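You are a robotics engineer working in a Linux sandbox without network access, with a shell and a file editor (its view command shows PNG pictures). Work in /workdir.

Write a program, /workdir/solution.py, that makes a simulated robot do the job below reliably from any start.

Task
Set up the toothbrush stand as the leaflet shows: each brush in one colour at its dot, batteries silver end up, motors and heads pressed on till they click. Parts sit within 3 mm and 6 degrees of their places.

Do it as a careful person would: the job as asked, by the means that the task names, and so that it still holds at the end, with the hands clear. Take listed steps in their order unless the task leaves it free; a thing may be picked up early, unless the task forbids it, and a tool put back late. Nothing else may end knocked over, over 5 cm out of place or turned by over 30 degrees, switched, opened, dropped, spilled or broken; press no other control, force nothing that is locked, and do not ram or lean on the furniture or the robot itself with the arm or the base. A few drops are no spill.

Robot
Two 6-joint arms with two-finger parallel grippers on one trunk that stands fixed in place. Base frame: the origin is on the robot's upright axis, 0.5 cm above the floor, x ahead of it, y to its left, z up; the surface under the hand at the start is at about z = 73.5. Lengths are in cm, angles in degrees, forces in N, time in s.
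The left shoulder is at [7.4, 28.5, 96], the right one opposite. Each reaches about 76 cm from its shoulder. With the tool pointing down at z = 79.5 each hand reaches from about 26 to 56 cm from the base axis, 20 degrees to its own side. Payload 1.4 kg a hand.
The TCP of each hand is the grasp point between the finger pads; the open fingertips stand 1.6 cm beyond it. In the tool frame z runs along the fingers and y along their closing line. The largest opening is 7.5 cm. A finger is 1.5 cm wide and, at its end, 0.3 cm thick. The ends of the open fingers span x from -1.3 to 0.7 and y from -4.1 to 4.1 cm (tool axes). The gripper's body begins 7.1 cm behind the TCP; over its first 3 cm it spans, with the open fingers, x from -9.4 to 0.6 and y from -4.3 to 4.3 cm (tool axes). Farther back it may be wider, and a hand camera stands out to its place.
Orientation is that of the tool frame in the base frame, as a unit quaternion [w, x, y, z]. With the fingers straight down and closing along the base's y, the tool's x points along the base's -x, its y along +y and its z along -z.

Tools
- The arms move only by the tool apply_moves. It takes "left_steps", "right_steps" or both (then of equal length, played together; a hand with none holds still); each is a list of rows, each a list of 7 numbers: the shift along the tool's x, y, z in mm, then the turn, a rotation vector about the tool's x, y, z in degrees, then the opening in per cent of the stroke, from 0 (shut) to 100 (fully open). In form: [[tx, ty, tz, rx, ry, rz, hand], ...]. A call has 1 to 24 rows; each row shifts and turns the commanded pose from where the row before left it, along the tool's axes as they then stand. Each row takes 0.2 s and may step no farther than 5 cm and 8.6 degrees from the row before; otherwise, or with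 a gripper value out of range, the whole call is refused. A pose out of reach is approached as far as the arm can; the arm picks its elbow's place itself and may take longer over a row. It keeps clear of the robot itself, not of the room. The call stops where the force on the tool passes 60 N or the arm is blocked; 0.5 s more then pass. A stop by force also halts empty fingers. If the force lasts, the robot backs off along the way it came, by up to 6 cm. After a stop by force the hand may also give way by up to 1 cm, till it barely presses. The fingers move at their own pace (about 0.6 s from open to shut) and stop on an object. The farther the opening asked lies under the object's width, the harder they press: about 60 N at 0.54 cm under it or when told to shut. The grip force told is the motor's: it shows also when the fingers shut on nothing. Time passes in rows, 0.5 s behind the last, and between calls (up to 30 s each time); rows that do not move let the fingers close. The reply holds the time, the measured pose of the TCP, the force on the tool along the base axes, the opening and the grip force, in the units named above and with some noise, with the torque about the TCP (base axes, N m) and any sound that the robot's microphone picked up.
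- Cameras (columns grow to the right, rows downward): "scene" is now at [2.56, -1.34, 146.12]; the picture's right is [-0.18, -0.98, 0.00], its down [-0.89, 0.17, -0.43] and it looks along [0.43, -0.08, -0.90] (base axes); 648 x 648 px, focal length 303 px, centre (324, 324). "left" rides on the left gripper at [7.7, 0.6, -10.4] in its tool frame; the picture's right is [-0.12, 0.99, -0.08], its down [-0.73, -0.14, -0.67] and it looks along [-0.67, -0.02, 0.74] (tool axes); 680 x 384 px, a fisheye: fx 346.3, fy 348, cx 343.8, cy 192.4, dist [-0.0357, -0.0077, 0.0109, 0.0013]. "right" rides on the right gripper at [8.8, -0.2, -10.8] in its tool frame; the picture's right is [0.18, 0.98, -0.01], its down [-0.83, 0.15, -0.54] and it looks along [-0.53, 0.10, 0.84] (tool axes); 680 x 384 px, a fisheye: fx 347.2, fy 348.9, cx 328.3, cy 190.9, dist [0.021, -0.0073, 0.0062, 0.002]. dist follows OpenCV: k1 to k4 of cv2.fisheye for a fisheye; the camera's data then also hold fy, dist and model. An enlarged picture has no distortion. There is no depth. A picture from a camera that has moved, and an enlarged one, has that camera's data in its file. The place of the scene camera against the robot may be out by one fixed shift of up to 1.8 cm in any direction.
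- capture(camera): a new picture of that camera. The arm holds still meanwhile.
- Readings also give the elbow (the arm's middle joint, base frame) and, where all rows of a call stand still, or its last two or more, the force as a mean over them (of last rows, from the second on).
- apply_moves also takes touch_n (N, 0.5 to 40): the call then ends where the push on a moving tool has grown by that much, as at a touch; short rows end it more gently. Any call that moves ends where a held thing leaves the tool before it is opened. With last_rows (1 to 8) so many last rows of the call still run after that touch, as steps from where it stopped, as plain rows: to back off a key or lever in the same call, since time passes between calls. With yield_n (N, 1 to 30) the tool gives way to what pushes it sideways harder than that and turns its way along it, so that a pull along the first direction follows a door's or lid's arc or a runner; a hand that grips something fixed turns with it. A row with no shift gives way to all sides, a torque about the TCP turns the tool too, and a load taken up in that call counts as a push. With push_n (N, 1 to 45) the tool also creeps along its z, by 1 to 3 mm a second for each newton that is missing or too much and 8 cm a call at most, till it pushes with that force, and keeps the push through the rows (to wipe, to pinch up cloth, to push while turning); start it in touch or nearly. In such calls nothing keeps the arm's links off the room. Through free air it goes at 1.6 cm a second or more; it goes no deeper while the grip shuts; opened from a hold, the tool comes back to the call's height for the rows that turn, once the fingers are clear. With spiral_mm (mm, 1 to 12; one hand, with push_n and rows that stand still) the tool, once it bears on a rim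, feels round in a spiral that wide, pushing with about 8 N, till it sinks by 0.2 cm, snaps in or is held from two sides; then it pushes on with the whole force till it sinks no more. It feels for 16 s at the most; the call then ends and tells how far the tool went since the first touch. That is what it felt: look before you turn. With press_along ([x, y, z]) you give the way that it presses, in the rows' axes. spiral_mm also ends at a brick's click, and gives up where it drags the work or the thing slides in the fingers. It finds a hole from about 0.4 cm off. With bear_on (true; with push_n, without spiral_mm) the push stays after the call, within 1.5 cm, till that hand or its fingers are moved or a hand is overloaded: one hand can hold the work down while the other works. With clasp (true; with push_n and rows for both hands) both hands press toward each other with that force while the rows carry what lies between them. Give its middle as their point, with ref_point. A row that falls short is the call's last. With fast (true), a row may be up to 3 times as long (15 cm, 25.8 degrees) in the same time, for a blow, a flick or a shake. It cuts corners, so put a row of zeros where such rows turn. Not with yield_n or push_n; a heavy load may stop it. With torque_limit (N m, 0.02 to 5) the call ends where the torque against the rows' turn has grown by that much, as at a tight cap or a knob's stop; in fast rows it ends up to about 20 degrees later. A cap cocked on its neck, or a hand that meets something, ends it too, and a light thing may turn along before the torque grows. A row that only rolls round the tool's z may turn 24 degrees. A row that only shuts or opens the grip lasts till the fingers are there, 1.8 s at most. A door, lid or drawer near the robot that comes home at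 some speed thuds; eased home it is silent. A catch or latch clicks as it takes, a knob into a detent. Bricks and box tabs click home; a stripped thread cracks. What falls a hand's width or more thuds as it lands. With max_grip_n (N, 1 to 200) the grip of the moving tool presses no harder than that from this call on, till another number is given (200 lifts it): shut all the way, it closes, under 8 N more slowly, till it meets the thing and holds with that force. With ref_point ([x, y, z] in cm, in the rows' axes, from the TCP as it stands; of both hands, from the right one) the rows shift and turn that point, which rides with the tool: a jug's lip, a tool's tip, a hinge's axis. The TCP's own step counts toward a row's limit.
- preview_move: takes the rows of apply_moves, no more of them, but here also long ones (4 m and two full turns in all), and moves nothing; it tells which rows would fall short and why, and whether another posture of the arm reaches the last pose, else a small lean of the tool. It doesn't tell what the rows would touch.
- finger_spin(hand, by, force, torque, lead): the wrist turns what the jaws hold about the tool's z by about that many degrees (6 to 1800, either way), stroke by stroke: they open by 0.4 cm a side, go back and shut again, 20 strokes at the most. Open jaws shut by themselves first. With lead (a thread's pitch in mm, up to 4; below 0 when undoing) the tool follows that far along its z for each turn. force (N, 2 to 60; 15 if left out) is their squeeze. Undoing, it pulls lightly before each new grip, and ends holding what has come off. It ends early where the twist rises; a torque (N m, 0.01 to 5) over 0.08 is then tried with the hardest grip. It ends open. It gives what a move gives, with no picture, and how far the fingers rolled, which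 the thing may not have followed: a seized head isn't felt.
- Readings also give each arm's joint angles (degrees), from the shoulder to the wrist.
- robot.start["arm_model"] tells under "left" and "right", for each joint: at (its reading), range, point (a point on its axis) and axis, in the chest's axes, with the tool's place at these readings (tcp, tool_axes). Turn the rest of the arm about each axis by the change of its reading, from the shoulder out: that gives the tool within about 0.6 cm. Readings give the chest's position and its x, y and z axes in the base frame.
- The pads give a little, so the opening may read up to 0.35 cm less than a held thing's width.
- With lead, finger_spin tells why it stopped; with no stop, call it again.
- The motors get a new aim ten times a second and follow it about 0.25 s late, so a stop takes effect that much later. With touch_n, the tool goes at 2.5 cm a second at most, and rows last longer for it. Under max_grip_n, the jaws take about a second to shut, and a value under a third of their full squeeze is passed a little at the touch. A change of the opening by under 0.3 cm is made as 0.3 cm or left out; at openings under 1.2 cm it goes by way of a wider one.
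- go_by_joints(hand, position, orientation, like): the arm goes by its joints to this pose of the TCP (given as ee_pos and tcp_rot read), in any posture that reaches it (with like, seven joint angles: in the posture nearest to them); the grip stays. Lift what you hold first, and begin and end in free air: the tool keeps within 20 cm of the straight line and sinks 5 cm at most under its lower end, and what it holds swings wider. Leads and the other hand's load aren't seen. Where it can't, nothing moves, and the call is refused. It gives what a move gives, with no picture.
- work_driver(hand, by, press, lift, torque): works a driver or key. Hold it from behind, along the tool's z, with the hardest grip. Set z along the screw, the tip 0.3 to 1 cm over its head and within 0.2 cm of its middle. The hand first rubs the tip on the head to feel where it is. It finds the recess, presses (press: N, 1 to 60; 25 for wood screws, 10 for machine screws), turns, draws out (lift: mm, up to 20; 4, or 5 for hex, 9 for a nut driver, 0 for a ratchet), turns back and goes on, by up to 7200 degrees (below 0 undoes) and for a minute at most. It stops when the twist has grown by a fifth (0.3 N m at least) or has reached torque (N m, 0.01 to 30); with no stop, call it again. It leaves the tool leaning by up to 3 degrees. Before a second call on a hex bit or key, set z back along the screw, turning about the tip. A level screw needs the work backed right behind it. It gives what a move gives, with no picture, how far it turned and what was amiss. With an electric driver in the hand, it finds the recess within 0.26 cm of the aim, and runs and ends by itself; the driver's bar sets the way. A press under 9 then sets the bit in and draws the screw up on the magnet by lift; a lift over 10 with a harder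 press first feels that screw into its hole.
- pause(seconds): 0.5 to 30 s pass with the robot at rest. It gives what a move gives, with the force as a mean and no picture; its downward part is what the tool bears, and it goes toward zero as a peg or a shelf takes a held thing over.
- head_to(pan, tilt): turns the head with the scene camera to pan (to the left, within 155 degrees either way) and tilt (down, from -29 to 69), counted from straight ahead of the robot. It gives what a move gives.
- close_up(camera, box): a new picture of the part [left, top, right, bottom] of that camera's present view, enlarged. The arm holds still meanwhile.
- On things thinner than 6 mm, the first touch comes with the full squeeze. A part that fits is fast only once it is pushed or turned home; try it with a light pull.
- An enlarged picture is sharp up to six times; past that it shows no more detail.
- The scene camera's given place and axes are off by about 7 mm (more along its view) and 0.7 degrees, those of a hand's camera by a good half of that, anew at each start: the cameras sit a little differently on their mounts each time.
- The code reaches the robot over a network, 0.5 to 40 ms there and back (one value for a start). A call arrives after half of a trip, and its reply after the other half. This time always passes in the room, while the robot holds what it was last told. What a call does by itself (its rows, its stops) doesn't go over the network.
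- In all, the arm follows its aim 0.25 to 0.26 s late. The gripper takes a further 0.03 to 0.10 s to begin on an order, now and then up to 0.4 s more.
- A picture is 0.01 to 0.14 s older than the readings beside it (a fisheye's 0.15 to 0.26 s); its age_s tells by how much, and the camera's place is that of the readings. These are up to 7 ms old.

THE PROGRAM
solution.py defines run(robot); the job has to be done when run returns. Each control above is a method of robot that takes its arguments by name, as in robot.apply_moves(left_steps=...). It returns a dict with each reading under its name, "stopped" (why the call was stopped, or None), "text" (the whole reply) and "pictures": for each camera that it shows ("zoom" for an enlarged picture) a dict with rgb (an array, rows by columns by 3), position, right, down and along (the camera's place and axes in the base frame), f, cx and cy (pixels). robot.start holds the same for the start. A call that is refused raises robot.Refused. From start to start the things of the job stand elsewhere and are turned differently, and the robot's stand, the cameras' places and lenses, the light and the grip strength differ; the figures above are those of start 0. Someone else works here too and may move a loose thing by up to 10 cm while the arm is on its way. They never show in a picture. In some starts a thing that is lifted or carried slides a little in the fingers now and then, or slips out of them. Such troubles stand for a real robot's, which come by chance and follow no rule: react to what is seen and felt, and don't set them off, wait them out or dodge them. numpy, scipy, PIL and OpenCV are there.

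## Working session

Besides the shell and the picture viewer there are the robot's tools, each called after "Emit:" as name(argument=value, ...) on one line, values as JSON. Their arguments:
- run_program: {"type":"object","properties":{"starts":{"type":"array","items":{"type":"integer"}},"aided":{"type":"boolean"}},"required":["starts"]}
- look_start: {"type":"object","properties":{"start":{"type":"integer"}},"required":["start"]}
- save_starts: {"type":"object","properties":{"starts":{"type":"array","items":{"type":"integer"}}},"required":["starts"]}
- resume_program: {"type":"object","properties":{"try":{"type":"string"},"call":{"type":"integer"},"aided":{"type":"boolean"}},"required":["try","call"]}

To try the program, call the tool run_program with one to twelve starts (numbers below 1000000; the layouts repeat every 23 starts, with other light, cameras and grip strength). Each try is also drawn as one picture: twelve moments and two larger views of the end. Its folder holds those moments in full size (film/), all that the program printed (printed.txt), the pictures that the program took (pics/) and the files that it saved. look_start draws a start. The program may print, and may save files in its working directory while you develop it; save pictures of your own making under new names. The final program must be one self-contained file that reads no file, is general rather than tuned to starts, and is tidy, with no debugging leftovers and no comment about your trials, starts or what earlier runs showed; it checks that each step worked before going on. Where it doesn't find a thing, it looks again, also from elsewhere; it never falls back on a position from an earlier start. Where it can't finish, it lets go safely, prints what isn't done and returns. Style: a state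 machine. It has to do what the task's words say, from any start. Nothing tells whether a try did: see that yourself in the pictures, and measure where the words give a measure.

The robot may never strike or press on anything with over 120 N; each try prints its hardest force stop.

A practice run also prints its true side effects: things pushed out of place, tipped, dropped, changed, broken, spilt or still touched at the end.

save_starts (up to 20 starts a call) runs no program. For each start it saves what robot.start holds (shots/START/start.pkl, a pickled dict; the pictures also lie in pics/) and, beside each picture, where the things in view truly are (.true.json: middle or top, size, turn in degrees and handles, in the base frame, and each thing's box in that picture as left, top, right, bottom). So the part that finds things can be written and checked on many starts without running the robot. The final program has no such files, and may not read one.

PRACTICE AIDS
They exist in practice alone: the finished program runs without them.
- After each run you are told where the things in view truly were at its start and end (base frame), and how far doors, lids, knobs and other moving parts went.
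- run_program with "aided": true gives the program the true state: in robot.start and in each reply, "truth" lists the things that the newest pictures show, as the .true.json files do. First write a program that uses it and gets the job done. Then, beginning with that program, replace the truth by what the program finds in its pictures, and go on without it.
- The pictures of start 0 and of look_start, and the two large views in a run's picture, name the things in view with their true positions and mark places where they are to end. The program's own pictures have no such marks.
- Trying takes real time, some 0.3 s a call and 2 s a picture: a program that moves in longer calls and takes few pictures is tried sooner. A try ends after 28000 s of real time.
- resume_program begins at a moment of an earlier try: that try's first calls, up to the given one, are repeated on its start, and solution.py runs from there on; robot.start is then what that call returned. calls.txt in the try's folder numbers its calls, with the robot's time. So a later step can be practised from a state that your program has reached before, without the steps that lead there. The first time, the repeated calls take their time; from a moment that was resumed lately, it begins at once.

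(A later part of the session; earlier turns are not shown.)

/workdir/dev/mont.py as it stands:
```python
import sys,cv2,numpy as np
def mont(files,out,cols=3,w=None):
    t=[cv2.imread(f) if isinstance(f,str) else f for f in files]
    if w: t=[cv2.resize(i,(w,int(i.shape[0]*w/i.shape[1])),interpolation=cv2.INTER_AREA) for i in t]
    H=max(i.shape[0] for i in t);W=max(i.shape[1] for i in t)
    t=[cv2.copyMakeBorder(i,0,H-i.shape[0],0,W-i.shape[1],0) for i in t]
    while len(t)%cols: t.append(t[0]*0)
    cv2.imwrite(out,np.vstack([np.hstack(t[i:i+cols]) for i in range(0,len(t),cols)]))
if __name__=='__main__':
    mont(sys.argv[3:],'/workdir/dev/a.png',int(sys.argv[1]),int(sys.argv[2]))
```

View /workdir/dev/a.png

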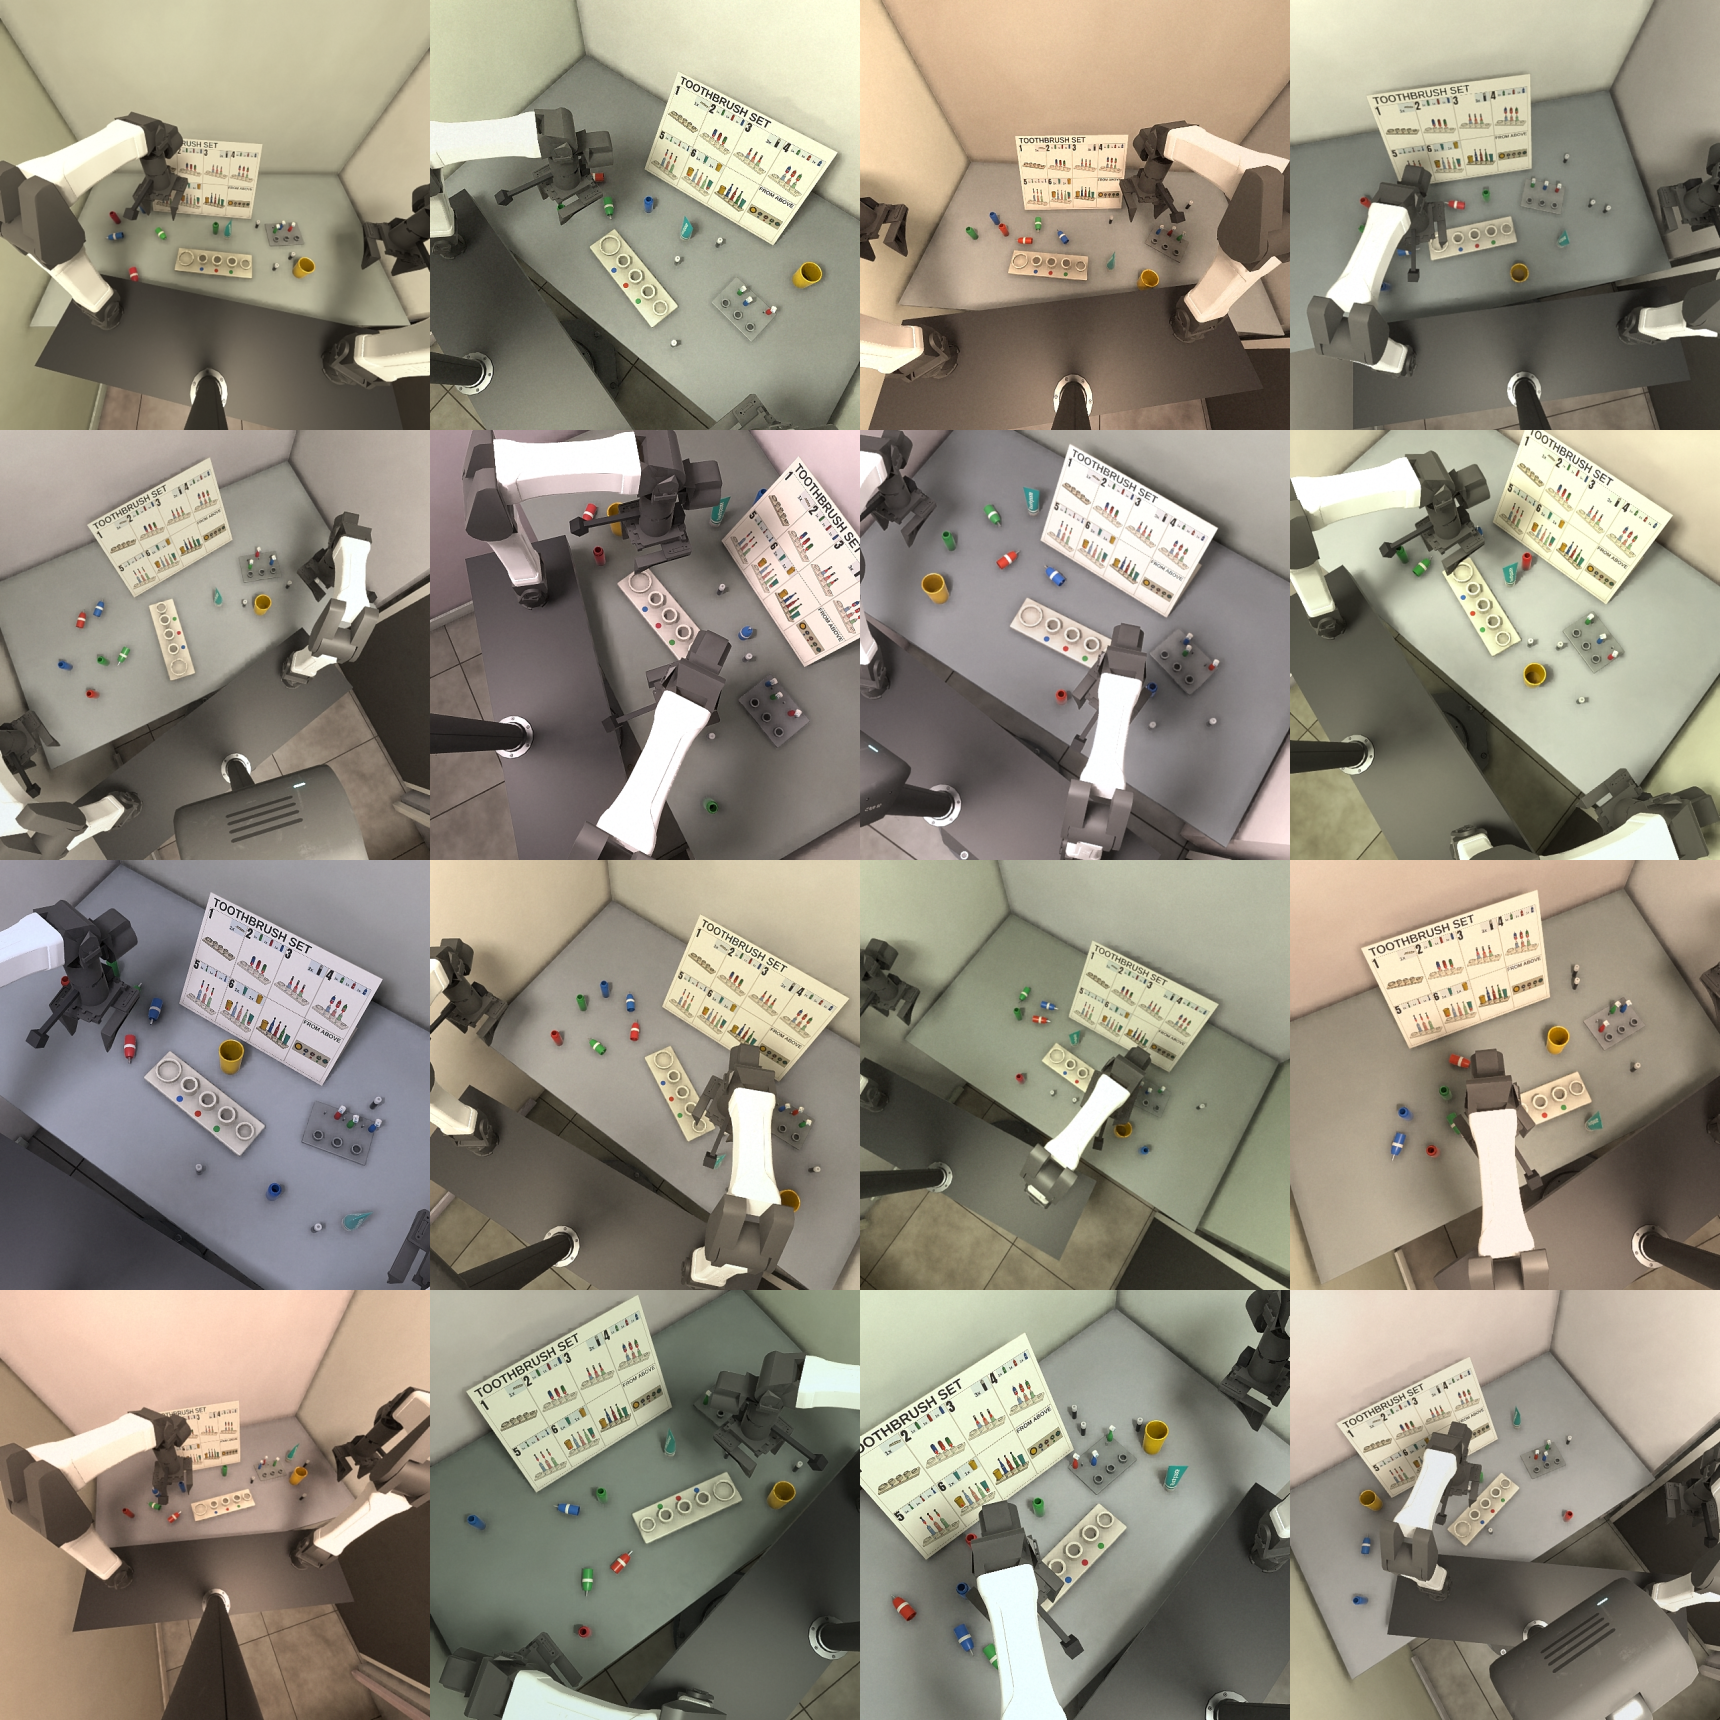

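```bash
cd /workdir; pip list 2>/dev/null | head -30; which gcc g++ cc; cat > solution.py <<'E'
import numpy as np, cv2, pickle, time, os
from scipy.spatial.transform import Rotation as Rot
def run(robot):
    f=open('log.txt','w')
    def P(*a): print(*a,file=f,flush=True)
    P(os.getcwd())
    def pose(r):
        q=r['left_tcp_rot']; return np.array(r['left_ee_pos']),Rot.from_quat([*q[1:],q[0]]).as_matrix()
    st={'c':pose(robot.start)}
    def mv(rows,tag,**k):
        t=time.time()
        r=robot.apply_moves(left_steps=rows,**k)
        p,R=st['c']
        for w in rows:
            p=p+R@np.array(w[:3])/10; R=R@Rot.from_rotvec(np.radians(w[3:6])).as_matrix()
        st['c']=p,R
        pm,Rm=pose(r)
        P(tag,'t',r['time_s'],'real %.2f'%(time.time()-t),'m',pm,'m-c',np.round(pm-p,2),np.round(np.degrees(Rot.from_matrix(Rm@R.T).as_rotvec()),1),r['left_joint angles'],r['left_wrist_force'],list(r['pictures']),r['stopped'])
        return r
    z=[0,0,0,0,0,0,100]
    r=mv([z],'zero'); P(r['text']); P(list(r))
    mv([z],'zero')
    mv([[-20,0,0,0,0,0,100]]*5,'x+10')
    for i in range(3): mv([z],'zero')
    mv([[0,-30,20,0,0,0,100]]*5,'y-15 z-10')
    for i in range(2): mv([z],'zero')
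    for ax in range(3):
      for sg in (1,-1):
        for i in range(7):
            w=list(z); w[ax]=2*sg; mv([w],'d%d%+d'%(ax,sg))
    r=robot.preview_move(left_steps=[[-400,0,0,0,0,0,100]]); P(r['text'],list(r))
    r=robot.preview_move(left_steps=[[-40,0,0,0,0,0,100]]); P(r['text'],list(r))
    t=time.time(); r=robot.capture(camera='left'); P(r['text'],list(r),time.time()-t)
    t=time.time(); r=robot.close_up(camera='left',box=[240,100,440,300]); P(r['text'],list(r),time.time()-t,{a:(v if a!='rgb' else v.shape) for a,v in r['pictures']['zoom'].items()})
    try:
        r=robot.head_to(pan=10,tilt=50); P(r['text'])
    except Exception as e: P('head',e)
    r=robot.go_by_joints(hand='left',position=[35,25,95],orientation=[0,0,1,0]); P(r['text'])
E
```

```text
which: no gcc in (/usr/local/sbin:/usr/local/bin:/usr/sbin:/usr/bin:/sbin:/bin)
which: no g++ in (/usr/local/sbin:/usr/local/bin:/usr/sbin:/usr/bin:/sbin:/bin)
which: no cc in (/usr/local/sbin:/usr/local/bin:/usr/sbin:/usr/bin:/sbin:/bin)
```

Emit:
run_program(starts=[6])

```text
start 6: the program ran to its end; ended at 40 s after 57 calls; force stops 0; side effects: none; picture: runs/005_start6/film.png
truly, at the start (base frame, cm): toothbrush stand middle [44.9, 0.6, 75.6], turned -89.0 degrees; blue brush handle middle [46.1, 38.4, 77.2], turned -179.0 degrees; battery middle [56.5, -9.5, 76.0], turned 152.0 degrees; red brush handle middle [31.0, 11.6, 77.2], turned 131.0 degrees; battery middle [33.7, -37.1, 76.0], turned 107.0 degrees; green brush handle middle [46.6, 18.9, 77.2], turned -134.0 degrees; battery middle [61.2, -15.6, 76.0], turned -111.0 degrees; yellow rinsing beaker middle [55.6, -0.2, 77.9], turned -4.0 degrees; teal toothpaste tube middle [45.0, -37.4, 79.4], turned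 -35.0 degrees; blue brush motor middle [60.2, 25.5, 74.8], turned -174.0 degrees; blue brush head middle [54.8, -29.5, 77.5], turned -99.0 degrees; red brush motor middle [45.0, 29.5, 74.8], turned -150.0 degrees; red brush head middle [54.5, -26.1, 77.5], turned -99.0 degrees; green brush motor middle [60.7, 37.0, 74.8], turned -102.0 degrees; green brush head middle [55.8, -32.2, 77.5], turned -95.0 degrees; spares holder middle [53.7, -29.8, 74.6], turned -84.0 degrees
truly, at the end (base frame, cm): toothbrush stand middle [44.9, 0.6, 75.6], turned -89.0 degrees; blue brush handle middle [46.1, 38.4, 77.2], turned -179.0 degrees; battery middle [56.5, -9.5, 76.0], turned 152.0 degrees; red brush handle middle [31.0, 11.6, 77.2], turned 131.0 degrees; battery middle [33.7, -37.1, 76.0], turned 107.0 degrees; green brush handle middle [46.6, 18.9, 77.2], turned -134.0 degrees; battery middle [61.2, -15.6, 76.0], turned -111.0 degrees; yellow rinsing beaker middle [55.6, -0.2, 77.9], turned -4.0 degrees; teal toothpaste tube middle [45.0, -37.4, 79.4], turned -35.0 degrees; blue brush motor middle [60.2, 25.5, 74.8], turned -174.0 degrees; blue brush head middle [54.8, -29.5, 77.5], turned -99.0 degrees; red brush motor middle [45.0, 29.5, 74.8], turned -150.0 degrees; red brush head middle [54.5, -26.1, 77.5], turned -99.0 degrees; green brush motor middle [60.7, 37.0, 74.8], turned -102.0 degrees; green brush head middle [55.8, -32.2, 77.5], turned -95.0 degrees; spares holder middle [53.7, -29.8, 74.6], turned -84.0 degrees
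```

```bash
cd /workdir; cat $(ls -d runs/* | tail -1)/log.txt
```

```text
/workdir/runs/005_start6
zero t 0.8 real 0.34 m [26.27 45.79 97.58] m-c [ 0.01 -0.01  0.  ] [ 0.1  0.  -0.1] [-32.4, 5.1, 0.0, 100.3, 75.1, 90.8, -31.6] [-0.2, 0.4, 0.9] [] None
time_s: 0.8
left_ee_pos: [26.27, 45.79, 97.58]
left_tcp_rot: [-0.008, -0.006, 1.0, 0.004]
left_wrist_force: [-0.2, 0.4, 0.9]
left_mean force: [0.0, -0.18, 0.01]
left_wrist_torque: [0.0, 0.0, -0.01]
left_opening: 7.49
left_grip_force: 0.0
left_joint angles: [-32.4, 5.1, 0.0, 100.3, 75.1, 90.8, -31.6]
left_elbow: [9.7, 32.29, 122.3]
right_ee_pos: [32.37, -52.46, 95.62]
right_tcp_rot: [0.007, 0.009, 1.0, -0.004]
right_wrist_force: [1.1, 0.0, 1.3]
right_mean force: [0.03, 0.06, -0.27]
right_wrist_torque: [-0.01, -0.03, 0.04]
right_opening: 7.49
right_grip_force: 0.2
right_joint angles: [-36.3, 23.5, 0.0, 81.4, 74.2, 89.9, -35.2]
right_elbow: [16.08, -37.41, 120.19]
left joints allow a turn about the tool's z of: [90.0, -160.0]
chest position: [-0.02, -0.01, 96.01]
chest axes: [[1.0, 0.0, 0.0], [0.0, 1.0, 0.0], [0.0, 0.0, 1.0]]
['stopped', 'text', 'time_s', 'left_ee_pos', 'left_tcp_rot', 'left_wrist_force', 'left_mean force', 'left_wrist_torque', 'left_opening', 'left_grip_force', 'left_joint angles', 'left_elbow', 'right_ee_pos', 'right_tcp_rot', 'right_wrist_force', 'right_mean force', 'right_wrist_torque', 'right_opening', 'right_grip_force', 'right_joint angles', 'right_elbow', "left joints allow a turn about the tool's z of", 'chest position', 'chest axes', 'pictures']
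zero t 1.5 real 0.31 m [26.27 45.79 97.58] m-c [ 0.01 -0.01  0.  ] [ 0.1  0.  -0.1] [-32.4, 5.1, 0.0, 100.3, 75.1, 90.8, -31.6] [0.0, -0.5, 1.4] [] None
x+10 t 3.1 real 0.71 m [36.24 46.27 97.66] m-c [-0.02  0.33  0.24] [ 0.6 -1.4 -0.6] [-24.9, 24.1, 0.0, 75.9, 79.2, 90.6, -24.8] [-4.6, -1.5, -2.5] [] None
zero t 3.8 real 0.34 m [35.94 46.14 97.74] m-c [-0.32  0.2   0.32] [ 0.2 -0.6 -0.3] [-24.9, 24.1, 0.0, 75.8, 80.0, 90.6, -24.4] [-4.9, -2.3, -1.7] [] None
zero t 4.5 real 0.34 m [35.95 46.14 97.74] m-c [-0.31  0.2   0.32] [ 0.2 -0.6 -0.3] [-24.9, 24.1, 0.0, 75.8, 80.0, 90.6, -24.4] [-4.8, -0.6, -2.5] [] None
zero t 5.3 real 0.34 m [35.95 46.14 97.74] m-c [-0.31  0.2   0.32] [ 0.2 -0.6 -0.3] [-24.9, 24.1, 0.0, 75.8, 80.0, 90.6, -24.4] [-5.5, -1.8, -1.2] [] None
y-15 z-10 t 6.8 real 0.90 m [35.71 31.15 87.72] m-c [-0.6   0.15  0.39] [-0.4  1.5 -1.7] [-1.7, 21.3, 0.0, 103.5, 57.6, 90.1, -2.6] [3.2, 0.5, 0.7] [] None
zero t 7.6 real 0.34 m [36.13 31.04 87.61] m-c [-0.18  0.04  0.28] [-0.2  0.5 -0.6] [-1.7, 21.3, 0.0, 103.5, 56.6, 90.1, -1.5] [3.1, -0.2, 1.1] [] None
zero t 8.3 real 0.34 m [36.13 31.03 87.61] m-c [-0.18  0.03  0.28] [-0.2  0.5 -0.6] [-1.7, 21.3, 0.0, 103.5, 56.6, 90.1, -1.5] [3.6, -0.1, 0.5] [] None
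d0+1 t 9.1 real 0.33 m [36.01 31.03 87.48] m-c [-0.1   0.03  0.15] [-0.2  0.7 -0.6] [-1.7, 21.3, 0.0, 103.9, 56.4, 90.1, -1.5] [4.0, -0.5, -0.1] [] None
d0+1 t 9.8 real 0.35 m [35.7  31.   87.24] m-c [-0.21  0.   -0.1 ] [-0.2  1.  -0.6] [-1.7, 21.3, 0.0, 104.6, 56.1, 90.1, -1.5] [6.5, -0.1, -0.4] [] None
d0+1 t 10.5 real 0.34 m [35.62 31.   87.17] m-c [-0.09  0.01 -0.17] [-0.2  1.1 -0.6] [-1.7, 21.3, 0.0, 104.8, 56.0, 90.1, -1.4] [4.8, 2.0, 0.1] [] None
d0+1 t 11.3 real 0.48 m [35.46 31.01 87.04] m-c [-0.05  0.02 -0.3 ] [-0.2  1.4 -0.5] [-1.7, 21.3, 0.0, 105.2, 55.9, 90.1, -1.4] [4.2, -0.1, 0.3] [] None
d0+1 t 12.0 real 0.35 m [35.21 31.02 87.  ] m-c [-0.1   0.03 -0.35] [-0.2  1.5 -0.5] [-1.7, 20.9, 0.0, 105.8, 55.6, 90.1, -1.4] [5.4, 0.6, 0.5] [] None
d0+1 t 12.8 real 0.35 m [35.14 31.04 87.07] m-c [ 0.03  0.06 -0.28] [-0.2  1.3 -0.5] [-1.7, 20.6, 0.0, 106.1, 55.6, 90.1, -1.4] [6.2, 0.3, -0.4] [] None
d0+1 t 13.5 real 0.34 m [34.94 31.05 87.03] m-c [ 0.03  0.07 -0.32] [-0.2  1.4 -0.5] [-1.8, 20.2, 0.0, 106.7, 55.4, 90.1, -1.5] [4.7, 0.2, 0.2] [] None
d0-1 t 14.2 real 0.34 m [34.96 31.08 87.02] m-c [-0.15  0.1  -0.33] [-0.2  1.4 -0.5] [-1.8, 20.2, 0.0, 106.7, 55.4, 90.1, -1.5] [3.7, -0.4, -0.5] [] None
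d0-1 t 15.0 real 0.35 m [34.96 31.05 87.01] m-c [-0.35  0.06 -0.34] [-0.2  1.4 -0.5] [-1.8, 20.3, 0.0, 106.7, 55.4, 90.1, -1.4] [2.5, 0.2, 0.1] [] None
d0-1 t 15.7 real 0.36 m [34.96 31.02 87.  ] m-c [-0.55  0.03 -0.34] [-0.2  1.4 -0.5] [-1.7, 20.3, 0.0, 106.6, 55.4, 90.1, -1.4] [-0.9, 1.0, -0.4] [] None
d0-1 t 16.5 real 0.49 m [35.08 31.01 87.07] m-c [-0.63  0.02 -0.27] [-0.2  1.3 -0.5] [-1.7, 20.3, 0.0, 106.4, 55.5, 90.1, -1.4] [-2.9, 0.6, -1.8] [] None
d0-1 t 17.2 real 0.35 m [35.35 31.01 87.21] m-c [-0.56  0.01 -0.13] [-0.2  0.8 -0.5] [-1.7, 20.3, 0.0, 105.9, 55.4, 90.1, -1.4] [-3.7, -0.1, -1.1] [] None
d0-1 t 17.9 real 0.35 m [35.54 30.99 87.32] m-c [-0.57 -0.01 -0.01] [-0.2  0.5 -0.6] [-1.7, 20.3, 0.0, 105.6, 55.4, 90.1, -1.4] [-4.6, 0.1, -1.4] [] None
d0-1 t 18.7 real 0.35 m [35.84 31.03 87.47] m-c [-0.47  0.03  0.14] [-0.2  0.  -0.6] [-1.6, 20.4, 0.0, 105.1, 55.4, 90.1, -1.4] [-4.6, 0.4, -0.2] [] None
d1+1 t 19.4 real 0.35 m [35.85 31.1  87.48] m-c [-0.45 -0.1   0.15] [-0.2 -0.  -0.5] [-1.8, 20.4, 0.0, 105.1, 55.4, 90.1, -1.4] [-5.3, -0.6, -0.9] [] None
d1+1 t 20.2 real 0.37 m [35.91 31.14 87.51] m-c [-0.39 -0.26  0.18] [-0.2 -0.1 -0.3] [-1.9, 20.4, 0.0, 105.0, 55.4, 90.1, -1.5] [-5.6, -0.4, -0.7] [] None
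d1+1 t 20.9 real 0.36 m [35.92 31.16 87.51] m-c [-0.38 -0.44  0.18] [-0.2 -0.1 -0.3] [-2.0, 20.4, 0.0, 105.0, 55.4, 90.2, -1.5] [-3.9, -1.0, 0.0] [] None
d1+1 t 21.6 real 0.51 m [35.92 31.41 87.51] m-c [-0.38 -0.39  0.17] [-0.2 -0.2  0. ] [-2.4, 20.4, 0.0, 105.0, 55.4, 90.2, -1.6] [-4.0, -0.9, -0.6] [] None
d1+1 t 22.4 real 0.35 m [35.91 31.51 87.5 ] m-c [-0.38 -0.49  0.16] [-0.2 -0.2  0.2] [-2.6, 20.4, 0.0, 105.0, 55.4, 90.2, -1.6] [-3.5, -1.4, 0.6] [] None
d1+1 t 23.1 real 0.36 m [35.9  31.7  87.52] m-c [-0.39 -0.5   0.18] [-0.1 -0.2  0.2] [-2.9, 20.4, 0.0, 104.9, 55.4, 90.2, -1.9] [-5.2, -1.7, -0.4] [] None
d1+1 t 23.9 real 0.37 m [35.88 31.92 87.52] m-c [-0.41 -0.48  0.18] [-0.1 -0.2  0.2] [-3.2, 20.4, 0.0, 104.9, 55.4, 90.2, -2.3] [-3.8, -1.1, -0.9] [] None
d1-1 t 24.6 real 0.37 m [35.88 31.93 87.52] m-c [-0.41 -0.27  0.18] [-0.1 -0.2  0.1] [-3.2, 20.4, 0.0, 104.9, 55.4, 90.2, -2.3] [-4.1, -1.2, 0.2] [] None
d1-1 t 25.4 real 0.38 m [35.87 31.9  87.52] m-c [-0.42 -0.1   0.18] [-0.2 -0.2  0.1] [-3.2, 20.4, 0.0, 104.9, 55.4, 90.2, -2.3] [-5.0, -0.7, 0.7] [] None
d1-1 t 26.1 real 0.37 m [35.89 31.78 87.52] m-c [-0.41 -0.02  0.18] [-0.2 -0.2 -0.1] [-3.0, 20.4, 0.0, 105.0, 55.4, 90.2, -2.3] [-3.5, -0.6, -0.6] [] None
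d1-1 t 26.8 real 0.49 m [35.9  31.74 87.52] m-c [-0.4   0.14  0.19] [-0.2 -0.2 -0.1] [-2.9, 20.4, 0.0, 105.0, 55.4, 90.2, -2.2] [-4.0, 0.5, 0.2] [] None
d1-1 t 27.6 real 0.34 m [35.9  31.67 87.5 ] m-c [-0.4   0.27  0.17] [-0.2 -0.2 -0.2] [-2.8, 20.4, 0.0, 105.0, 55.4, 90.2, -2.2] [-3.3, 1.0, 0.0] [] None
d1-1 t 28.3 real 0.33 m [35.92 31.47 87.5 ] m-c [-0.38  0.27  0.17] [-0.2 -0.1 -0.3] [-2.4, 20.4, 0.0, 105.0, 55.4, 90.1, -1.9] [-5.7, 0.4, -1.2] [] None
d1-1 t 29.1 real 0.32 m [35.92 31.22 87.51] m-c [-0.39  0.22  0.18] [-0.2 -0.1 -0.3] [-2.1, 20.4, 0.0, 105.0, 55.4, 90.1, -1.6] [-5.2, 0.9, -0.5] [] None
d2+1 t 29.8 real 0.32 m [35.9  31.23 87.41] m-c [-0.4   0.23  0.28] [-0.2 -0.  -0.3] [-2.1, 20.5, 0.0, 105.0, 55.4, 90.1, -1.5] [-4.7, 1.0, -0.5] [] None
d2+1 t 30.6 real 0.32 m [35.93 31.23 87.4 ] m-c [-0.37  0.23  0.47] [-0.2 -0.1 -0.3] [-2.1, 20.5, 0.0, 105.0, 55.3, 90.1, -1.5] [-2.5, 0.7, 0.7] [] None
d2+1 t 31.3 real 0.32 m [36.09 31.24 87.3 ] m-c [-0.21  0.24  0.57] [-0.2 -0.5 -0.2] [-2.1, 20.7, 0.0, 105.0, 54.9, 90.1, -1.5] [-2.7, 0.8, 1.4] [] None
d2+1 t 32.0 real 0.46 m [36.23 31.23 87.25] m-c [-0.06  0.22  0.72] [-0.2 -0.7 -0.2] [-2.1, 20.7, 0.0, 105.0, 54.4, 90.1, -1.5] [-1.7, 1.6, 1.4] [] None
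d2+1 t 32.8 real 0.31 m [36.36 31.25 87.02] m-c [0.07 0.24 0.69] [-0.2 -0.8 -0.2] [-2.1, 21.1, 0.0, 105.0, 54.0, 90.1, -1.5] [-1.5, 1.5, 1.4] [] None
d2+1 t 33.5 real 0.31 m [36.54 31.26 86.89] m-c [0.25 0.25 0.76] [-0.2 -1.1 -0.2] [-2.1, 21.3, 0.0, 105.0, 53.5, 90.1, -1.5] [0.4, 1.1, 1.8] [] None
d2+1 t 34.3 real 0.31 m [36.58 31.24 86.76] m-c [0.3  0.23 0.83] [-0.2 -1.3 -0.2] [-2.1, 21.4, 0.0, 105.2, 53.1, 90.1, -1.5] [-0.4, 0.8, 1.2] [] None
d2-1 t 35.0 real 0.32 m [36.57 31.25 86.76] m-c [0.28 0.24 0.63] [-0.2 -1.3 -0.2] [-2.1, 21.4, 0.0, 105.2, 53.1, 90.1, -1.5] [-0.6, 1.2, 1.5] [] None
d2-1 t 35.8 real 0.31 m [36.55 31.24 86.76] m-c [0.26 0.23 0.43] [-0.2 -1.3 -0.2] [-2.1, 21.4, 0.0, 105.2, 53.2, 90.1, -1.5] [-1.3, 1.1, 1.5] [] None
d2-1 t 36.5 real 0.31 m [36.53 31.27 86.77] m-c [0.24 0.26 0.24] [-0.2 -1.1 -0.2] [-2.1, 21.4, 0.0, 105.2, 53.3, 90.1, -1.5] [-1.3, 0.6, 1.2] [] None
d2-1 t 37.2 real 0.46 m [36.49 31.26 86.78] m-c [0.19 0.26 0.05] [-0.2 -1.  -0.2] [-2.1, 21.4, 0.0, 105.2, 53.4, 90.1, -1.5] [-0.8, 1.3, -0.1] [] None
d2-1 t 38.0 real 0.32 m [36.31 31.25 86.85] m-c [ 0.01  0.25 -0.08] [-0.2 -0.6 -0.2] [-2.0, 21.4, 0.0, 105.2, 53.8, 90.1, -1.5] [-1.8, 1.5, -0.1] [] None
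d2-1 t 38.7 real 0.32 m [36.18 31.24 86.86] m-c [-0.12  0.24 -0.27] [-0.2 -0.3 -0.2] [-2.1, 21.3, 0.0, 105.2, 54.1, 90.1, -1.5] [-2.5, 2.3, -0.9] [] None
d2-1 t 39.5 real 0.32 m [35.92 31.23 86.92] m-c [-0.39  0.23 -0.41] [-0.2  0.3 -0.2] [-2.1, 21.3, 0.0, 105.1, 54.8, 90.1, -1.5] [-4.2, -0.1, -2.5] [] None
left hand would fall short: row 1 (row 1: joint 4 at its end (1 is at the shoulder); short by 23.9 cm and 0.0 degrees; no clear posture reaches the last pose from here) ['stopped', 'text', 'left hand would fall short', 'pictures']
every row is in reach ['stopped', 'text', 'every row is in reach', 'pictures']
taken ['stopped', 'text', 'taken', 'pictures'] 0.6984920501708984
3.15 times; it has an f, cx and cy of its own ['stopped', 'text', '3.15 times; it has an f, cx and cy of its own', 'pictures'] 0.6298408508300781 {'position': array([27.64, 32.  , 97.69]), 'right': array([0.0759, 0.9958, 0.0525]), 'down': array([ 0.8351, -0.0922,  0.5423]), 'along': array([ 0.5448,  0.0028, -0.8386]), 'f': 1085.6, 'cx': 377.7, 'cy': 271.7, 'age_s': 0.235, 'rgb': (680, 680, 3)}
head no such method
time_s: 40.5
left_ee_pos: [36.05, 24.98, 94.44]
left_tcp_rot: [0.016, 0.016, 1.0, -0.003]
left_wrist_force: [-0.8, 0.2, 0.7]
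left_wrist_torque: [0.06, -0.12, -0.03]
left_opening: 7.49
left_grip_force: 0.0
left_joint angles: [8.5, 15.4, 0.0, 95.0, 67.8, 89.9, 6.7]
left_elbow: [14.9, 28.68, 121.49]
right_ee_pos: [32.37, -52.45, 95.62]
right_tcp_rot: [0.007, 0.009, 1.0, -0.004]
right_wrist_force: [0.8, -0.8, 0.0]
right_wrist_torque: [-0.01, 0.01, -0.01]
right_opening: 7.49
right_grip_force: 0.1
right_joint angles: [-36.2, 23.5, 0.0, 81.4, 74.2, 89.9, -35.2]
right_elbow: [16.08, -37.41, 120.19]
chest position: [-0.03, -0.02, 96.01]
chest axes: [[1.0, 0.0, 0.0001], [0.0, 1.0, 0.0001], [-0.0001, -0.0001, 1.0]]
```

Emit:
save_starts(starts=[23,25,29,33,48,1000,5003])

```text
shots/23: start.pkl, pics/000_scene.true.json, pics/000_right.true.json, pics/000_left.true.json
shots/25: start.pkl, pics/000_scene.true.json, pics/000_right.true.json, pics/000_left.true.json
shots/29: start.pkl, pics/000_scene.true.json, pics/000_right.true.json, pics/000_left.true.json
shots/33: start.pkl, pics/000_scene.true.json, pics/000_right.true.json, pics/000_left.true.json
shots/48: start.pkl, pics/000_scene.true.json, pics/000_right.true.json, pics/000_left.true.json
shots/1000: start.pkl, pics/000_scene.true.json, pics/000_right.true.json, pics/000_left.true.json
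shots/5003: start.pkl, pics/000_scene.true.json, pics/000_right.true.json, pics/000_left.true.json
```

```bash
cd /workdir; python3 -c "
import pickle,json
for s in (0,23,2,25,48,6,29,10,33,11,1000,12,5003):
  d=pickle.load(open(f'shots/{s}/start.pkl','rb'))
  p=d['pictures']['scene']
  th={}
  for c in ('scene','left','right'):
    for t in json.load(open(f'shots/{s}/pics/000_{c}.true.json'))['things']: th[t['name']]=t
  st=th['toothbrush stand']
  print(s,p['position'],p['f'],'stand',st['centre'],st['yaw'],st['size'][0],[(th[n]['centre'],th[n]['yaw'],th[n]['tilt']) for n in ('green brush motor','red brush handle')],d['left_ee_pos'])
  if 'toothbrush leaflet' in th: print(th['toothbrush leaflet'])
"; python3 -c "
import pkgutil; print([m.name for m in pkgutil.iter_modules() if 'site-packages' in str(m.module_finder)])"
```

```text
0 [  2.56  -1.34 146.12] 302.7 stand [34.9, -6.0, 75.6] -118.0 29.8 [([54.8, 34.0, 74.9], -144.0, 90), ([42.7, -8.7, 77.1], 112.0, 0)] [27.0, 2.13, 97.75]
23 [  2.62  -1.38 146.17] 266.2 stand [34.9, -5.9, 75.6] -118.0 29.8 [([54.8, 34.0, 74.9], -144.0, 90), ([42.7, -8.7, 77.1], 112.0, 0)] [27.06, 2.35, 95.68]
2 [  8.12  -8.73 176.81] 527.6 stand [38.7, 4.9, 75.1] 108.0 28.6 [([43.9, 34.6, 74.3], 85.0, 90), ([29.8, 33.3, 76.5], 78.0, 0)] [35.61, 17.02, 95.03]
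25 [ 17.89 -11.36 179.45] 493.7 stand [38.7, 4.9, 75.1] 108.0 28.6 [([43.9, 34.6, 74.3], 85.0, 90), ([29.9, 33.3, 76.5], 78.0, 0)] [35.84, 16.86, 95.14]
48 [ -3.76  20.28 207.88] 781.7 stand [38.7, 4.9, 75.1] 108.0 28.6 [([43.9, 34.6, 74.3], 85.0, 90), ([29.9, 33.3, 76.5], 78.0, 0)] [31.07, 11.62, 97.88]
6 [  3.11  13.86 179.  ] 580.5 stand [44.9, 0.6, 75.6] -89.0 30.9 [([60.7, 37.0, 74.8], -102.0, 90), ([31.0, 11.6, 77.2], 131.0, 0)] [26.26, 45.8, 97.58]
29 [ 10.98  11.17 182.73] 581.3 stand [44.9, 0.6, 75.6] -89.0 30.9 [([60.7, 37.0, 74.8], -102.0, 90), ([31.0, 11.6, 77.2], 131.0, 0)] [32.71, 51.92, 95.56]
10 [ 16.98   2.67 178.28] 483.2 stand [39.2, 10.1, 75.1] -85.0 28.3 [([45.8, 44.2, 76.5], -102.0, 0), ([54.4, 42.9, 76.5], -155.0, 0)] [33.53, 20.55, 94.93]
{'name': 'toothbrush leaflet', 'centre': [71.0, 10.1, 87.5], 'size': [45.4, 20.8, 28.7], 'yaw': -88.0, 'tilt': 0, 'foot_top_z': [73.1, 101.8], 'box': [442, 272, 672, 491]}
33 [ 15.24   4.73 177.76] 502.3 stand [39.2, 10.1, 75.1] -85.0 28.3 [([45.8, 44.2, 76.5], -102.0, 0), ([54.4, 42.9, 76.5], -155.0, 0)] [33.06, 21.41, 94.94]
{'name': 'toothbrush leaflet', 'centre': [71.0, 10.1, 87.5], 'size': [45.4, 20.8, 28.7], 'yaw': -88.0, 'tilt': 0, 'foot_top_z': [73.1, 101.8], 'box': [472, 243, 696, 485]}
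11 [ 11.35  -5.7  188.99] 502.4 stand [41.1, -8.2, 76.7] -20.0 28.0 [([46.1, 8.9, 76.0], 117.0, 90), ([41.0, 23.4, 78.1], 21.0, 0)] [30.6, 38.13, 96.45]
1000 [  2.01  -2.19 145.87] 303.1 stand [41.1, -8.2, 76.7] -20.0 28.0 [([46.1, 8.9, 76.0], 117.0, 90), ([41.0, 23.4, 78.1], 21.0, 0)] [30.6, 37.89, 96.39]
12 [ 22.2   -7.49 175.98] 609.2 stand [35.5, 21.0, 75.1] -67.0 29.3 [([43.0, 44.9, 74.4], -30.0, 90), ([23.0, 40.4, 76.6], 55.0, 0)] [28.99, 26.87, 101.74]
5003 [ 13.   -36.69 158.01] 621.4 stand [35.5, 21.0, 75.1] -67.0 29.3 [([43.0, 45.0, 74.4], -30.0, 90), ([22.9, 40.4, 76.6], 56.0, 0)] [19.6, 51.64, 99.64]
['OpenGL', 'PIL', 'absl', 'etils', 'fsspec', 'glfw', 'importlib_resources', 'mujoco', 'numpy', 'scipy', 'typing_extensions', 'zipp']
```

```bash
cd /workdir; mkdir -p src
cat > src/a_base.py <<'E'
import itertools
import math

import cv2
import numpy as np
from scipy import ndimage
from scipy.spatial.transform import Rotation

UP = np.array([0.0, 0.0, 1.0])
DEG = math.pi / 180


# ---------------------------------------------------------------- geometry

def unit(v):
    v = np.asarray(v, float)
    return v / np.maximum(np.linalg.norm(v, axis=-1, keepdims=True), 1e-12)


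def norm(v):
    return float(np.linalg.norm(v))


def wrap(a):
    return (a + math.pi) % (2 * math.pi) - math.pi


def angle_between(a, b):
    return math.acos(float(np.clip(unit(a) @ unit(b), -1, 1)))


def rot(v):
    return cv2.Rodrigues(np.asarray(v, float))[0]


def rotvec(R):
    return Rotation.from_matrix(R).as_rotvec()


def turn_onto(a, b):
    """The smallest rotation that takes direction a to direction b."""
    c = np.cross(unit(a), unit(b))
    if norm(c) < 1e-9:
        c = np.cross(a, [0.6, 0.8, 0.0])
    return rot(unit(c) * angle_between(a, b))


def frame(R=None, p=(0, 0, 0)):
    T = np.eye(4)
    if R is not None:
        T[:3, :3] = R
    T[:3, 3] = p
    return T


def inv(T):
    return frame(T[:3, :3].T, -T[:3, :3].T @ T[:3, 3])


def apply(T, P):
    return np.asarray(P, float) @ T[:3, :3].T + T[:3, 3]


def shifted(T, d):
    return frame(T[:3, :3], T[:3, 3] + d)


def nudged(T, x):
    """T shifted by x[:3] and turned about its own origin by x[3:], in the outer axes."""
    return frame(rot(x[3:]) @ T[:3, :3], T[:3, 3] + x[:3])


def difference(A, B):
    """The x with nudged(B, x) == A."""
    return np.r_[A[:3, 3] - B[:3, 3], rotvec(A[:3, :3] @ B[:3, :3].T)]


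def between(A, B, t):
    return nudged(A, t * difference(B, A))


def heading(a):
    return np.array([math.cos(a), math.sin(a), 0.0])


def skew(v):
    return np.array([[0, -v[2], v[1]], [v[2], 0, -v[0]], [-v[1], v[0], 0.0]])


# -------------------------------------------------------------- kinematics

class Kinematics:
    """Closed-form model of one arm: yaw, three pitches, wrist yaw and roll."""

    def __init__(self, model, chest):
        pts = np.array(model["point"]) + chest
        at = np.radians(model["at"])
        axes = np.array(model["tool_axes"])
        tcp = np.array(model["tcp"]) + chest
        self.base = np.array([pts[0, 0], pts[0, 1], pts[1, 2]])
        self.offset = norm(pts[1] - self.base)
        self.upper = norm(pts[3] - pts[1])
        self.fore = norm(pts[4] - pts[3])
        self.bend = at[3] - angle_between(pts[3] - pts[1], pts[4] - pts[3])
        yaw_axis = unit(model["axis"][5])
        wrist = pts[5] + yaw_axis * ((pts[6] - pts[5]) @ yaw_axis)
        self.link = norm(wrist - pts[4])
        self.tool = axes @ (tcp - wrist)
        span = np.radians(np.array(model["range"])[[0, 1, 3, 4, 5, 6]])
        if model["axis"][0][2] < 0:
            span[0] = -span[0, ::-1]
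        span[2, 0] = self.bend
        span[4] -= math.pi / 2
        self.low, self.high = span.T

    def chain(self, q):
        """Shoulder, elbow, wrist pitch and wrist centre, for joints of shape (..., 6)."""
        q = np.asarray(q, float)
        out = np.stack([np.cos(q[..., 0]), np.sin(q[..., 0]), 0 * q[..., 0]], -1)

        def way(a):
            return np.sin(a)[..., None] * out + np.cos(a)[..., None] * UP

        shoulder = self.base + self.offset * out
        elbow = shoulder + self.upper * way(q[..., 1])
        pitch = elbow + self.fore * way(q[..., 1] + q[..., 2] - self.bend)
        wrist = pitch + self.link * way(q[..., 1] + q[..., 2] + q[..., 3])
        return shoulder, elbow, pitch, wrist

    def forward(self, q):
        R = rot([0, 0, q[0]]) @ rot([0, q[1] + q[2] + q[3], 0]) @ rot([q[4], 0, 0]) @ rot([0, 0, q[5]])
        return frame(R, self.chain(q)[3] + R @ self.tool)

    def axes(self, q):
        """A point on each joint's axis and its direction."""
        shoulder, elbow, pitch, wrist = self.chain(q)
        R = rot([0, 0, q[0]]) @ rot([0, q[1] + q[2] + q[3], 0])
        side = R[:, 1]
        roll = (R @ rot([q[4], 0, 0]))[:, 2]
        return (np.array([self.base, shoulder, elbow, pitch, wrist, wrist]),
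                np.array([UP, side, side, side, R[:, 0], roll]))

    def jacobian(self, q, point=None):
        at, way = self.axes(q)
        point = self.forward(q)[:3, 3] if point is None else point
        return np.vstack([np.cross(way, point - at).T, way.T])

    def inverse(self, T):
        """Joints for poses of shape (..., 4, 4) and their least distance to a joint's end."""
        R = T[..., :3, :3]
        w = T[..., :3, 3] - R @ self.tool - self.base
        q0 = np.arctan2(w[..., 1], w[..., 0])
        c, s = np.cos(q0)[..., None], np.sin(q0)[..., None]
        radial = c * R[..., 0, :] + s * R[..., 1, :]
        side = c * R[..., 1, :] - s * R[..., 0, :]
        q4 = -np.arcsin(np.clip(side[..., 2], -1, 1))
        q5 = np.arctan2(side[..., 0], side[..., 1])
        total = np.arctan2(radial[..., 2], R[..., 2, 2]) % (2 * math.pi)
        r = np.hypot(w[..., 0], w[..., 1]) - self.offset - self.link * np.sin(total)
        z = w[..., 2] - self.link * np.cos(total)
        cosine = (r * r + z * z - self.upper ** 2 - self.fore ** 2) / (2 * self.upper * self.fore)
        fold = np.arccos(np.clip(cosine, -1, 1))
        q1 = np.arctan2(r, z) - np.arctan2(self.fore * np.sin(fold), self.upper + self.fore * np.cos(fold))
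        q2 = fold + self.bend
        q = np.stack([q0, q1, q2, total - q1 - q2, q4, q5], -1)
        room = np.minimum(q - self.low, self.high - q)
        room[..., 2] = np.where(cosine > 1, 1 - cosine, np.minimum(0.4 * fold, room[..., 2]))
        return q, room.min(-1)


def read_pose(reply, side):
    w, x, y, z = reply[side + "_tcp_rot"]
    return frame(Rotation.from_quat([x, y, z, w]).as_matrix(), reply[side + "_ee_pos"])
E
cat > dev/t_kin.py <<'E'
exec(open('/workdir/src/a_base.py').read())
import pickle
np.set_printoptions(precision=2,suppress=True,linewidth=200)
for s in (0,1,5,22):
    d=pickle.load(open(f'/workdir/shots/{s}/start.pkl','rb'))
    for h in('left','right'):
        k=Kinematics(d['arm_model'][h],np.array(d['chest position']))
        T=read_pose(d,h); q,m=k.inverse(T)
        print(k.base,np.array([k.offset,k.upper,k.fore,k.bend/DEG,k.link]),k.tool,q/DEG,d[h+'_joint angles'],np.abs(k.forward(q)-T).max()<1e-9)
for h in('left','right'):
  A=[]
  for s in range(23):
    d=pickle.load(open(f'/workdir/shots/{s}/start.pkl','rb'))
    p=d['pictures'][h]; C=inv(read_pose(d,h))@frame(np.array([p['right'],p['down'],p['along']]).T,p['position'])
    A.append(np.r_[C[:3,3],C[:3,2],C[:3,0],p['f']])
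  A=np.array(A); print(A.min(0),A.max(0),sep='\n')
E
python3 dev/t_kin.py
```

```text
[ 5.99 29.98 96.  ] [ 2.   26.4  25.22 13.78  7.4 ] [ 4.41  0.   16.63] [-47.34  23.11  77.31  79.07   0.79 -46.43] [47.4, 23.1, 0.0, 77.3, 79.1, 89.2, 46.5] True
[  5.99 -30.02  96.  ] [ 2.   26.4  25.22 13.75  7.41] [ 4.4   0.   16.63] [14.42 10.69 91.96 77.3   0.72 13.74] [14.4, 10.6, 0.0, 92.0, 77.3, 90.7, 13.7] True
[ 6.   29.99 95.99] [ 2.   26.4  25.23 13.75  7.4 ] [ 4.4  -0.   16.62] [-31.24  15.63  90.56  73.87   0.57 -30.43] [31.2, 15.6, 0.0, 90.7, 73.8, 89.4, 30.4] True
[  6.   -30.01  95.99] [ 1.99 26.4  25.22 13.8   7.4 ] [ 4.4   0.01 16.64] [-30.47   6.49 102.45  72.01   0.42 -29.55] [-30.5, 6.4, 0.0, 102.5, 71.9, 90.4, -29.6] True
[ 5.98 30.01 95.97] [ 2.   26.4  25.22 13.75  7.4 ] [ 4.4  -0.01 16.63] [ -5.05  -1.   108.74  72.07  -0.48  -4.59] [5.0, -1.0, 0.0, 108.8, 72.0, 90.5, 4.5] True
[  5.98 -29.99  95.97] [ 2.   26.4  25.22 13.75  7.4 ] [ 4.4   0.   16.62] [-15.22   7.32 100.47  73.29   0.4  -14.53] [-15.2, 7.3, 0.0, 100.6, 73.2, 90.4, -14.5] True
[ 5.99 29.99 96.  ] [ 2.   26.4  25.22 13.76  7.4 ] [ 4.4   0.   16.62] [ -7.73   2.28 102.18  75.31  -0.03  -7.27] [7.7, 2.2, 0.0, 102.3, 75.3, 90.0, 7.3] True
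[  5.99 -30.01  96.  ] [ 2.   26.4  25.23 13.76  7.4 ] [ 4.4  -0.01 16.64] [-16.82   7.8  103.76  69.68   0.25 -16.02] [-16.9, 7.8, 0.0, 103.8, 69.7, 90.2, -16.1] True
[  7.75   0.14 -10.9   -0.68  -0.13   0.73  -0.18   0.98  -0.08 334.6 ]
[  8.93   1.36 -10.42  -0.54   0.01   0.84  -0.     1.     0.1  379.  ]
[  7.78  -1.4  -10.95  -0.67  -0.01   0.74  -0.01   0.98  -0.08 330.9 ]
[  9.05  -0.23 -10.4   -0.53   0.12   0.84   0.21   1.     0.1  383.9 ]
```

```bash
cd /workdir; cat > dev/explib.py <<'E'
import pickle,time
LOG=[]
class R_:
    def __init__(s,robot): s.r=robot; s.n=0; s.last=robot.start; s.start=robot.start; s.Refused=robot.Refused; s.rec('start',{},robot.start)
    def rec(s,name,k,r):
        d={a:b for a,b in r.items() if a not in('pictures',)}
        d['pictures']={c:{a:b for a,b in p.items() if a!='rgb'} for c,p in r['pictures'].items()}
        LOG.append(dict(n=s.n,name=name,k=k,r=d))
    def call(s,name,**k):
        r=getattr(s.r,name)(**k); s.n+=1; s.rec(name,k,r)
        if 'left_ee_pos' in r: s.last=r
        return r
    def tag(s,**k): LOG[-1].update(k)
    def save(s): pickle.dump(LOG,open('log.pkl','wb'))
def tool_R(psi,a):
    return rot([0,0,psi*DEG])@rot([0,math.pi-a*DEG,0])
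class XArm:
    def __init__(s,R,side):
        s.R=R; s.side=side; s.kin=Kinematics(R.start['arm_model'][side],np.array(R.start['chest position']))
        s.aim=read_pose(R.start,side); s.open=100
        p=R.start['pictures'][side]; s.pic=p
        s.mount=inv(s.aim)@frame(np.array([p['right'],p['down'],p['along']]).T,p['position'])
    @property
    def pose(s): return read_pose(s.R.last,s.side)
    def rows(s,poses):
        out=[]
        for T in poses:
            D=inv(s.aim)@T
            out.append([*(D[:3,3]*10),*(rotvec(D[:3,:3])/DEG),s.open]); s.aim=T
        return [[float(v) for v in r] for r in out]
    def play(s,poses,still=2,**k):
        rows=s.rows(poses)+[[0,0,0,0,0,0,s.open]]*still
        for i in range(0,len(rows),24): r=s.R.call('apply_moves',**{s.side+'_steps':rows[i:i+24]},**k)
        s.R.tag(aim=s.aim,side=s.side)
        return r
    def line(s,T,step=4,**k):
        d=difference(T,s.aim); n=max(1,math.ceil(max(norm(d[:3])/step,norm(d[3:])/(7.5*DEG))))
        return s.play([between(s.aim,T,(i+1)/n) for i in range(n)],**k)
    def zoom(s,P,half):
        c=apply(inv(s.pose@s.mount),P); p=s.pic
        th=math.atan2(math.hypot(c[0],c[1]),c[2]); k=p['dist']; td=th*(1+k[0]*th**2+k[1]*th**4+k[2]*th**6+k[3]*th**8)
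        u=p['cx']+p['f']*td*c[0]/math.hypot(c[0],c[1]); v=p['cy']+p['fy']*td*c[1]/math.hypot(c[0],c[1])
        try: return s.R.call('close_up',camera=s.side,box=[int(u-half),int(v-half),int(u+half),int(v+half)])
        except s.R.Refused as e: print('refused',int(u),int(v),half,str(e)[:150])
E
cat > dev/e2.py <<'E'
def run(robot):
    R=R_(robot); rng=np.random.default_rng(1)
    th={t['name']:t for t in robot.start['truth']}
    S=np.array(th['toothbrush stand']['centre'])
    arms=[XArm(R,h) for h in('left','right')]
    p=robot.start['pictures']['scene']
    def sz(P,half):
        d=P-p['position']; u=p['cx']+p['f']*(d@p['right'])/(d@p['along']); v=p['cy']+p['f']*(d@p['down'])/(d@p['along'])
        R.call('close_up',camera='scene',box=[int(u-half),int(v-half),int(u+half),int(v+half)])
    sz(S,95)
    try:
      for A in arms:
        home=A.aim
        n=0
        while n<30:
            psi=rng.uniform(-110,110); a=rng.uniform(-35,40)
            Rm=tool_R(psi,a)
            T=frame(Rm); C=T@A.mount
            dist=rng.uniform(19,27)
            T[:3,3]=S-dist*unit(C[:3,2]-0.2*C[:3,1])-C[:3,3]+np.r_[rng.uniform(-2,2),rng.uniform(-5,5),0]
            if T[2,3]<87 or T[0,3]>55 or T[0,3]<30: continue
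            if min(A.kin.inverse(between(A.aim,T,t))[1] for t in np.linspace(0.1,1,10))<3*DEG: continue
            A.line(T,still=4); n+=1
            R.call('capture',camera=A.side); R.tag(what='stand')
            A.zoom(S,170); R.tag(what='stand')
        T=frame(tool_R(0,15),[42,A.kin.base[1]*0.6,91]); A.line(T,still=4)
        if A.side=='left':
          q=A.kin.inverse(T)[0]
          for sg,n in((1,8),(-1,16),(1,12)):
            for i in range(n):
                q=q+sg*0.2*DEG*np.array([1,1,-1,1,1,1]); A.play([A.kin.forward(q)],still=3); R.tag(what='band')
        A.line(home)
    finally: R.save()
E
cat src/a_base.py dev/explib.py dev/e2.py > solution.py
```

```text
(no output)
```

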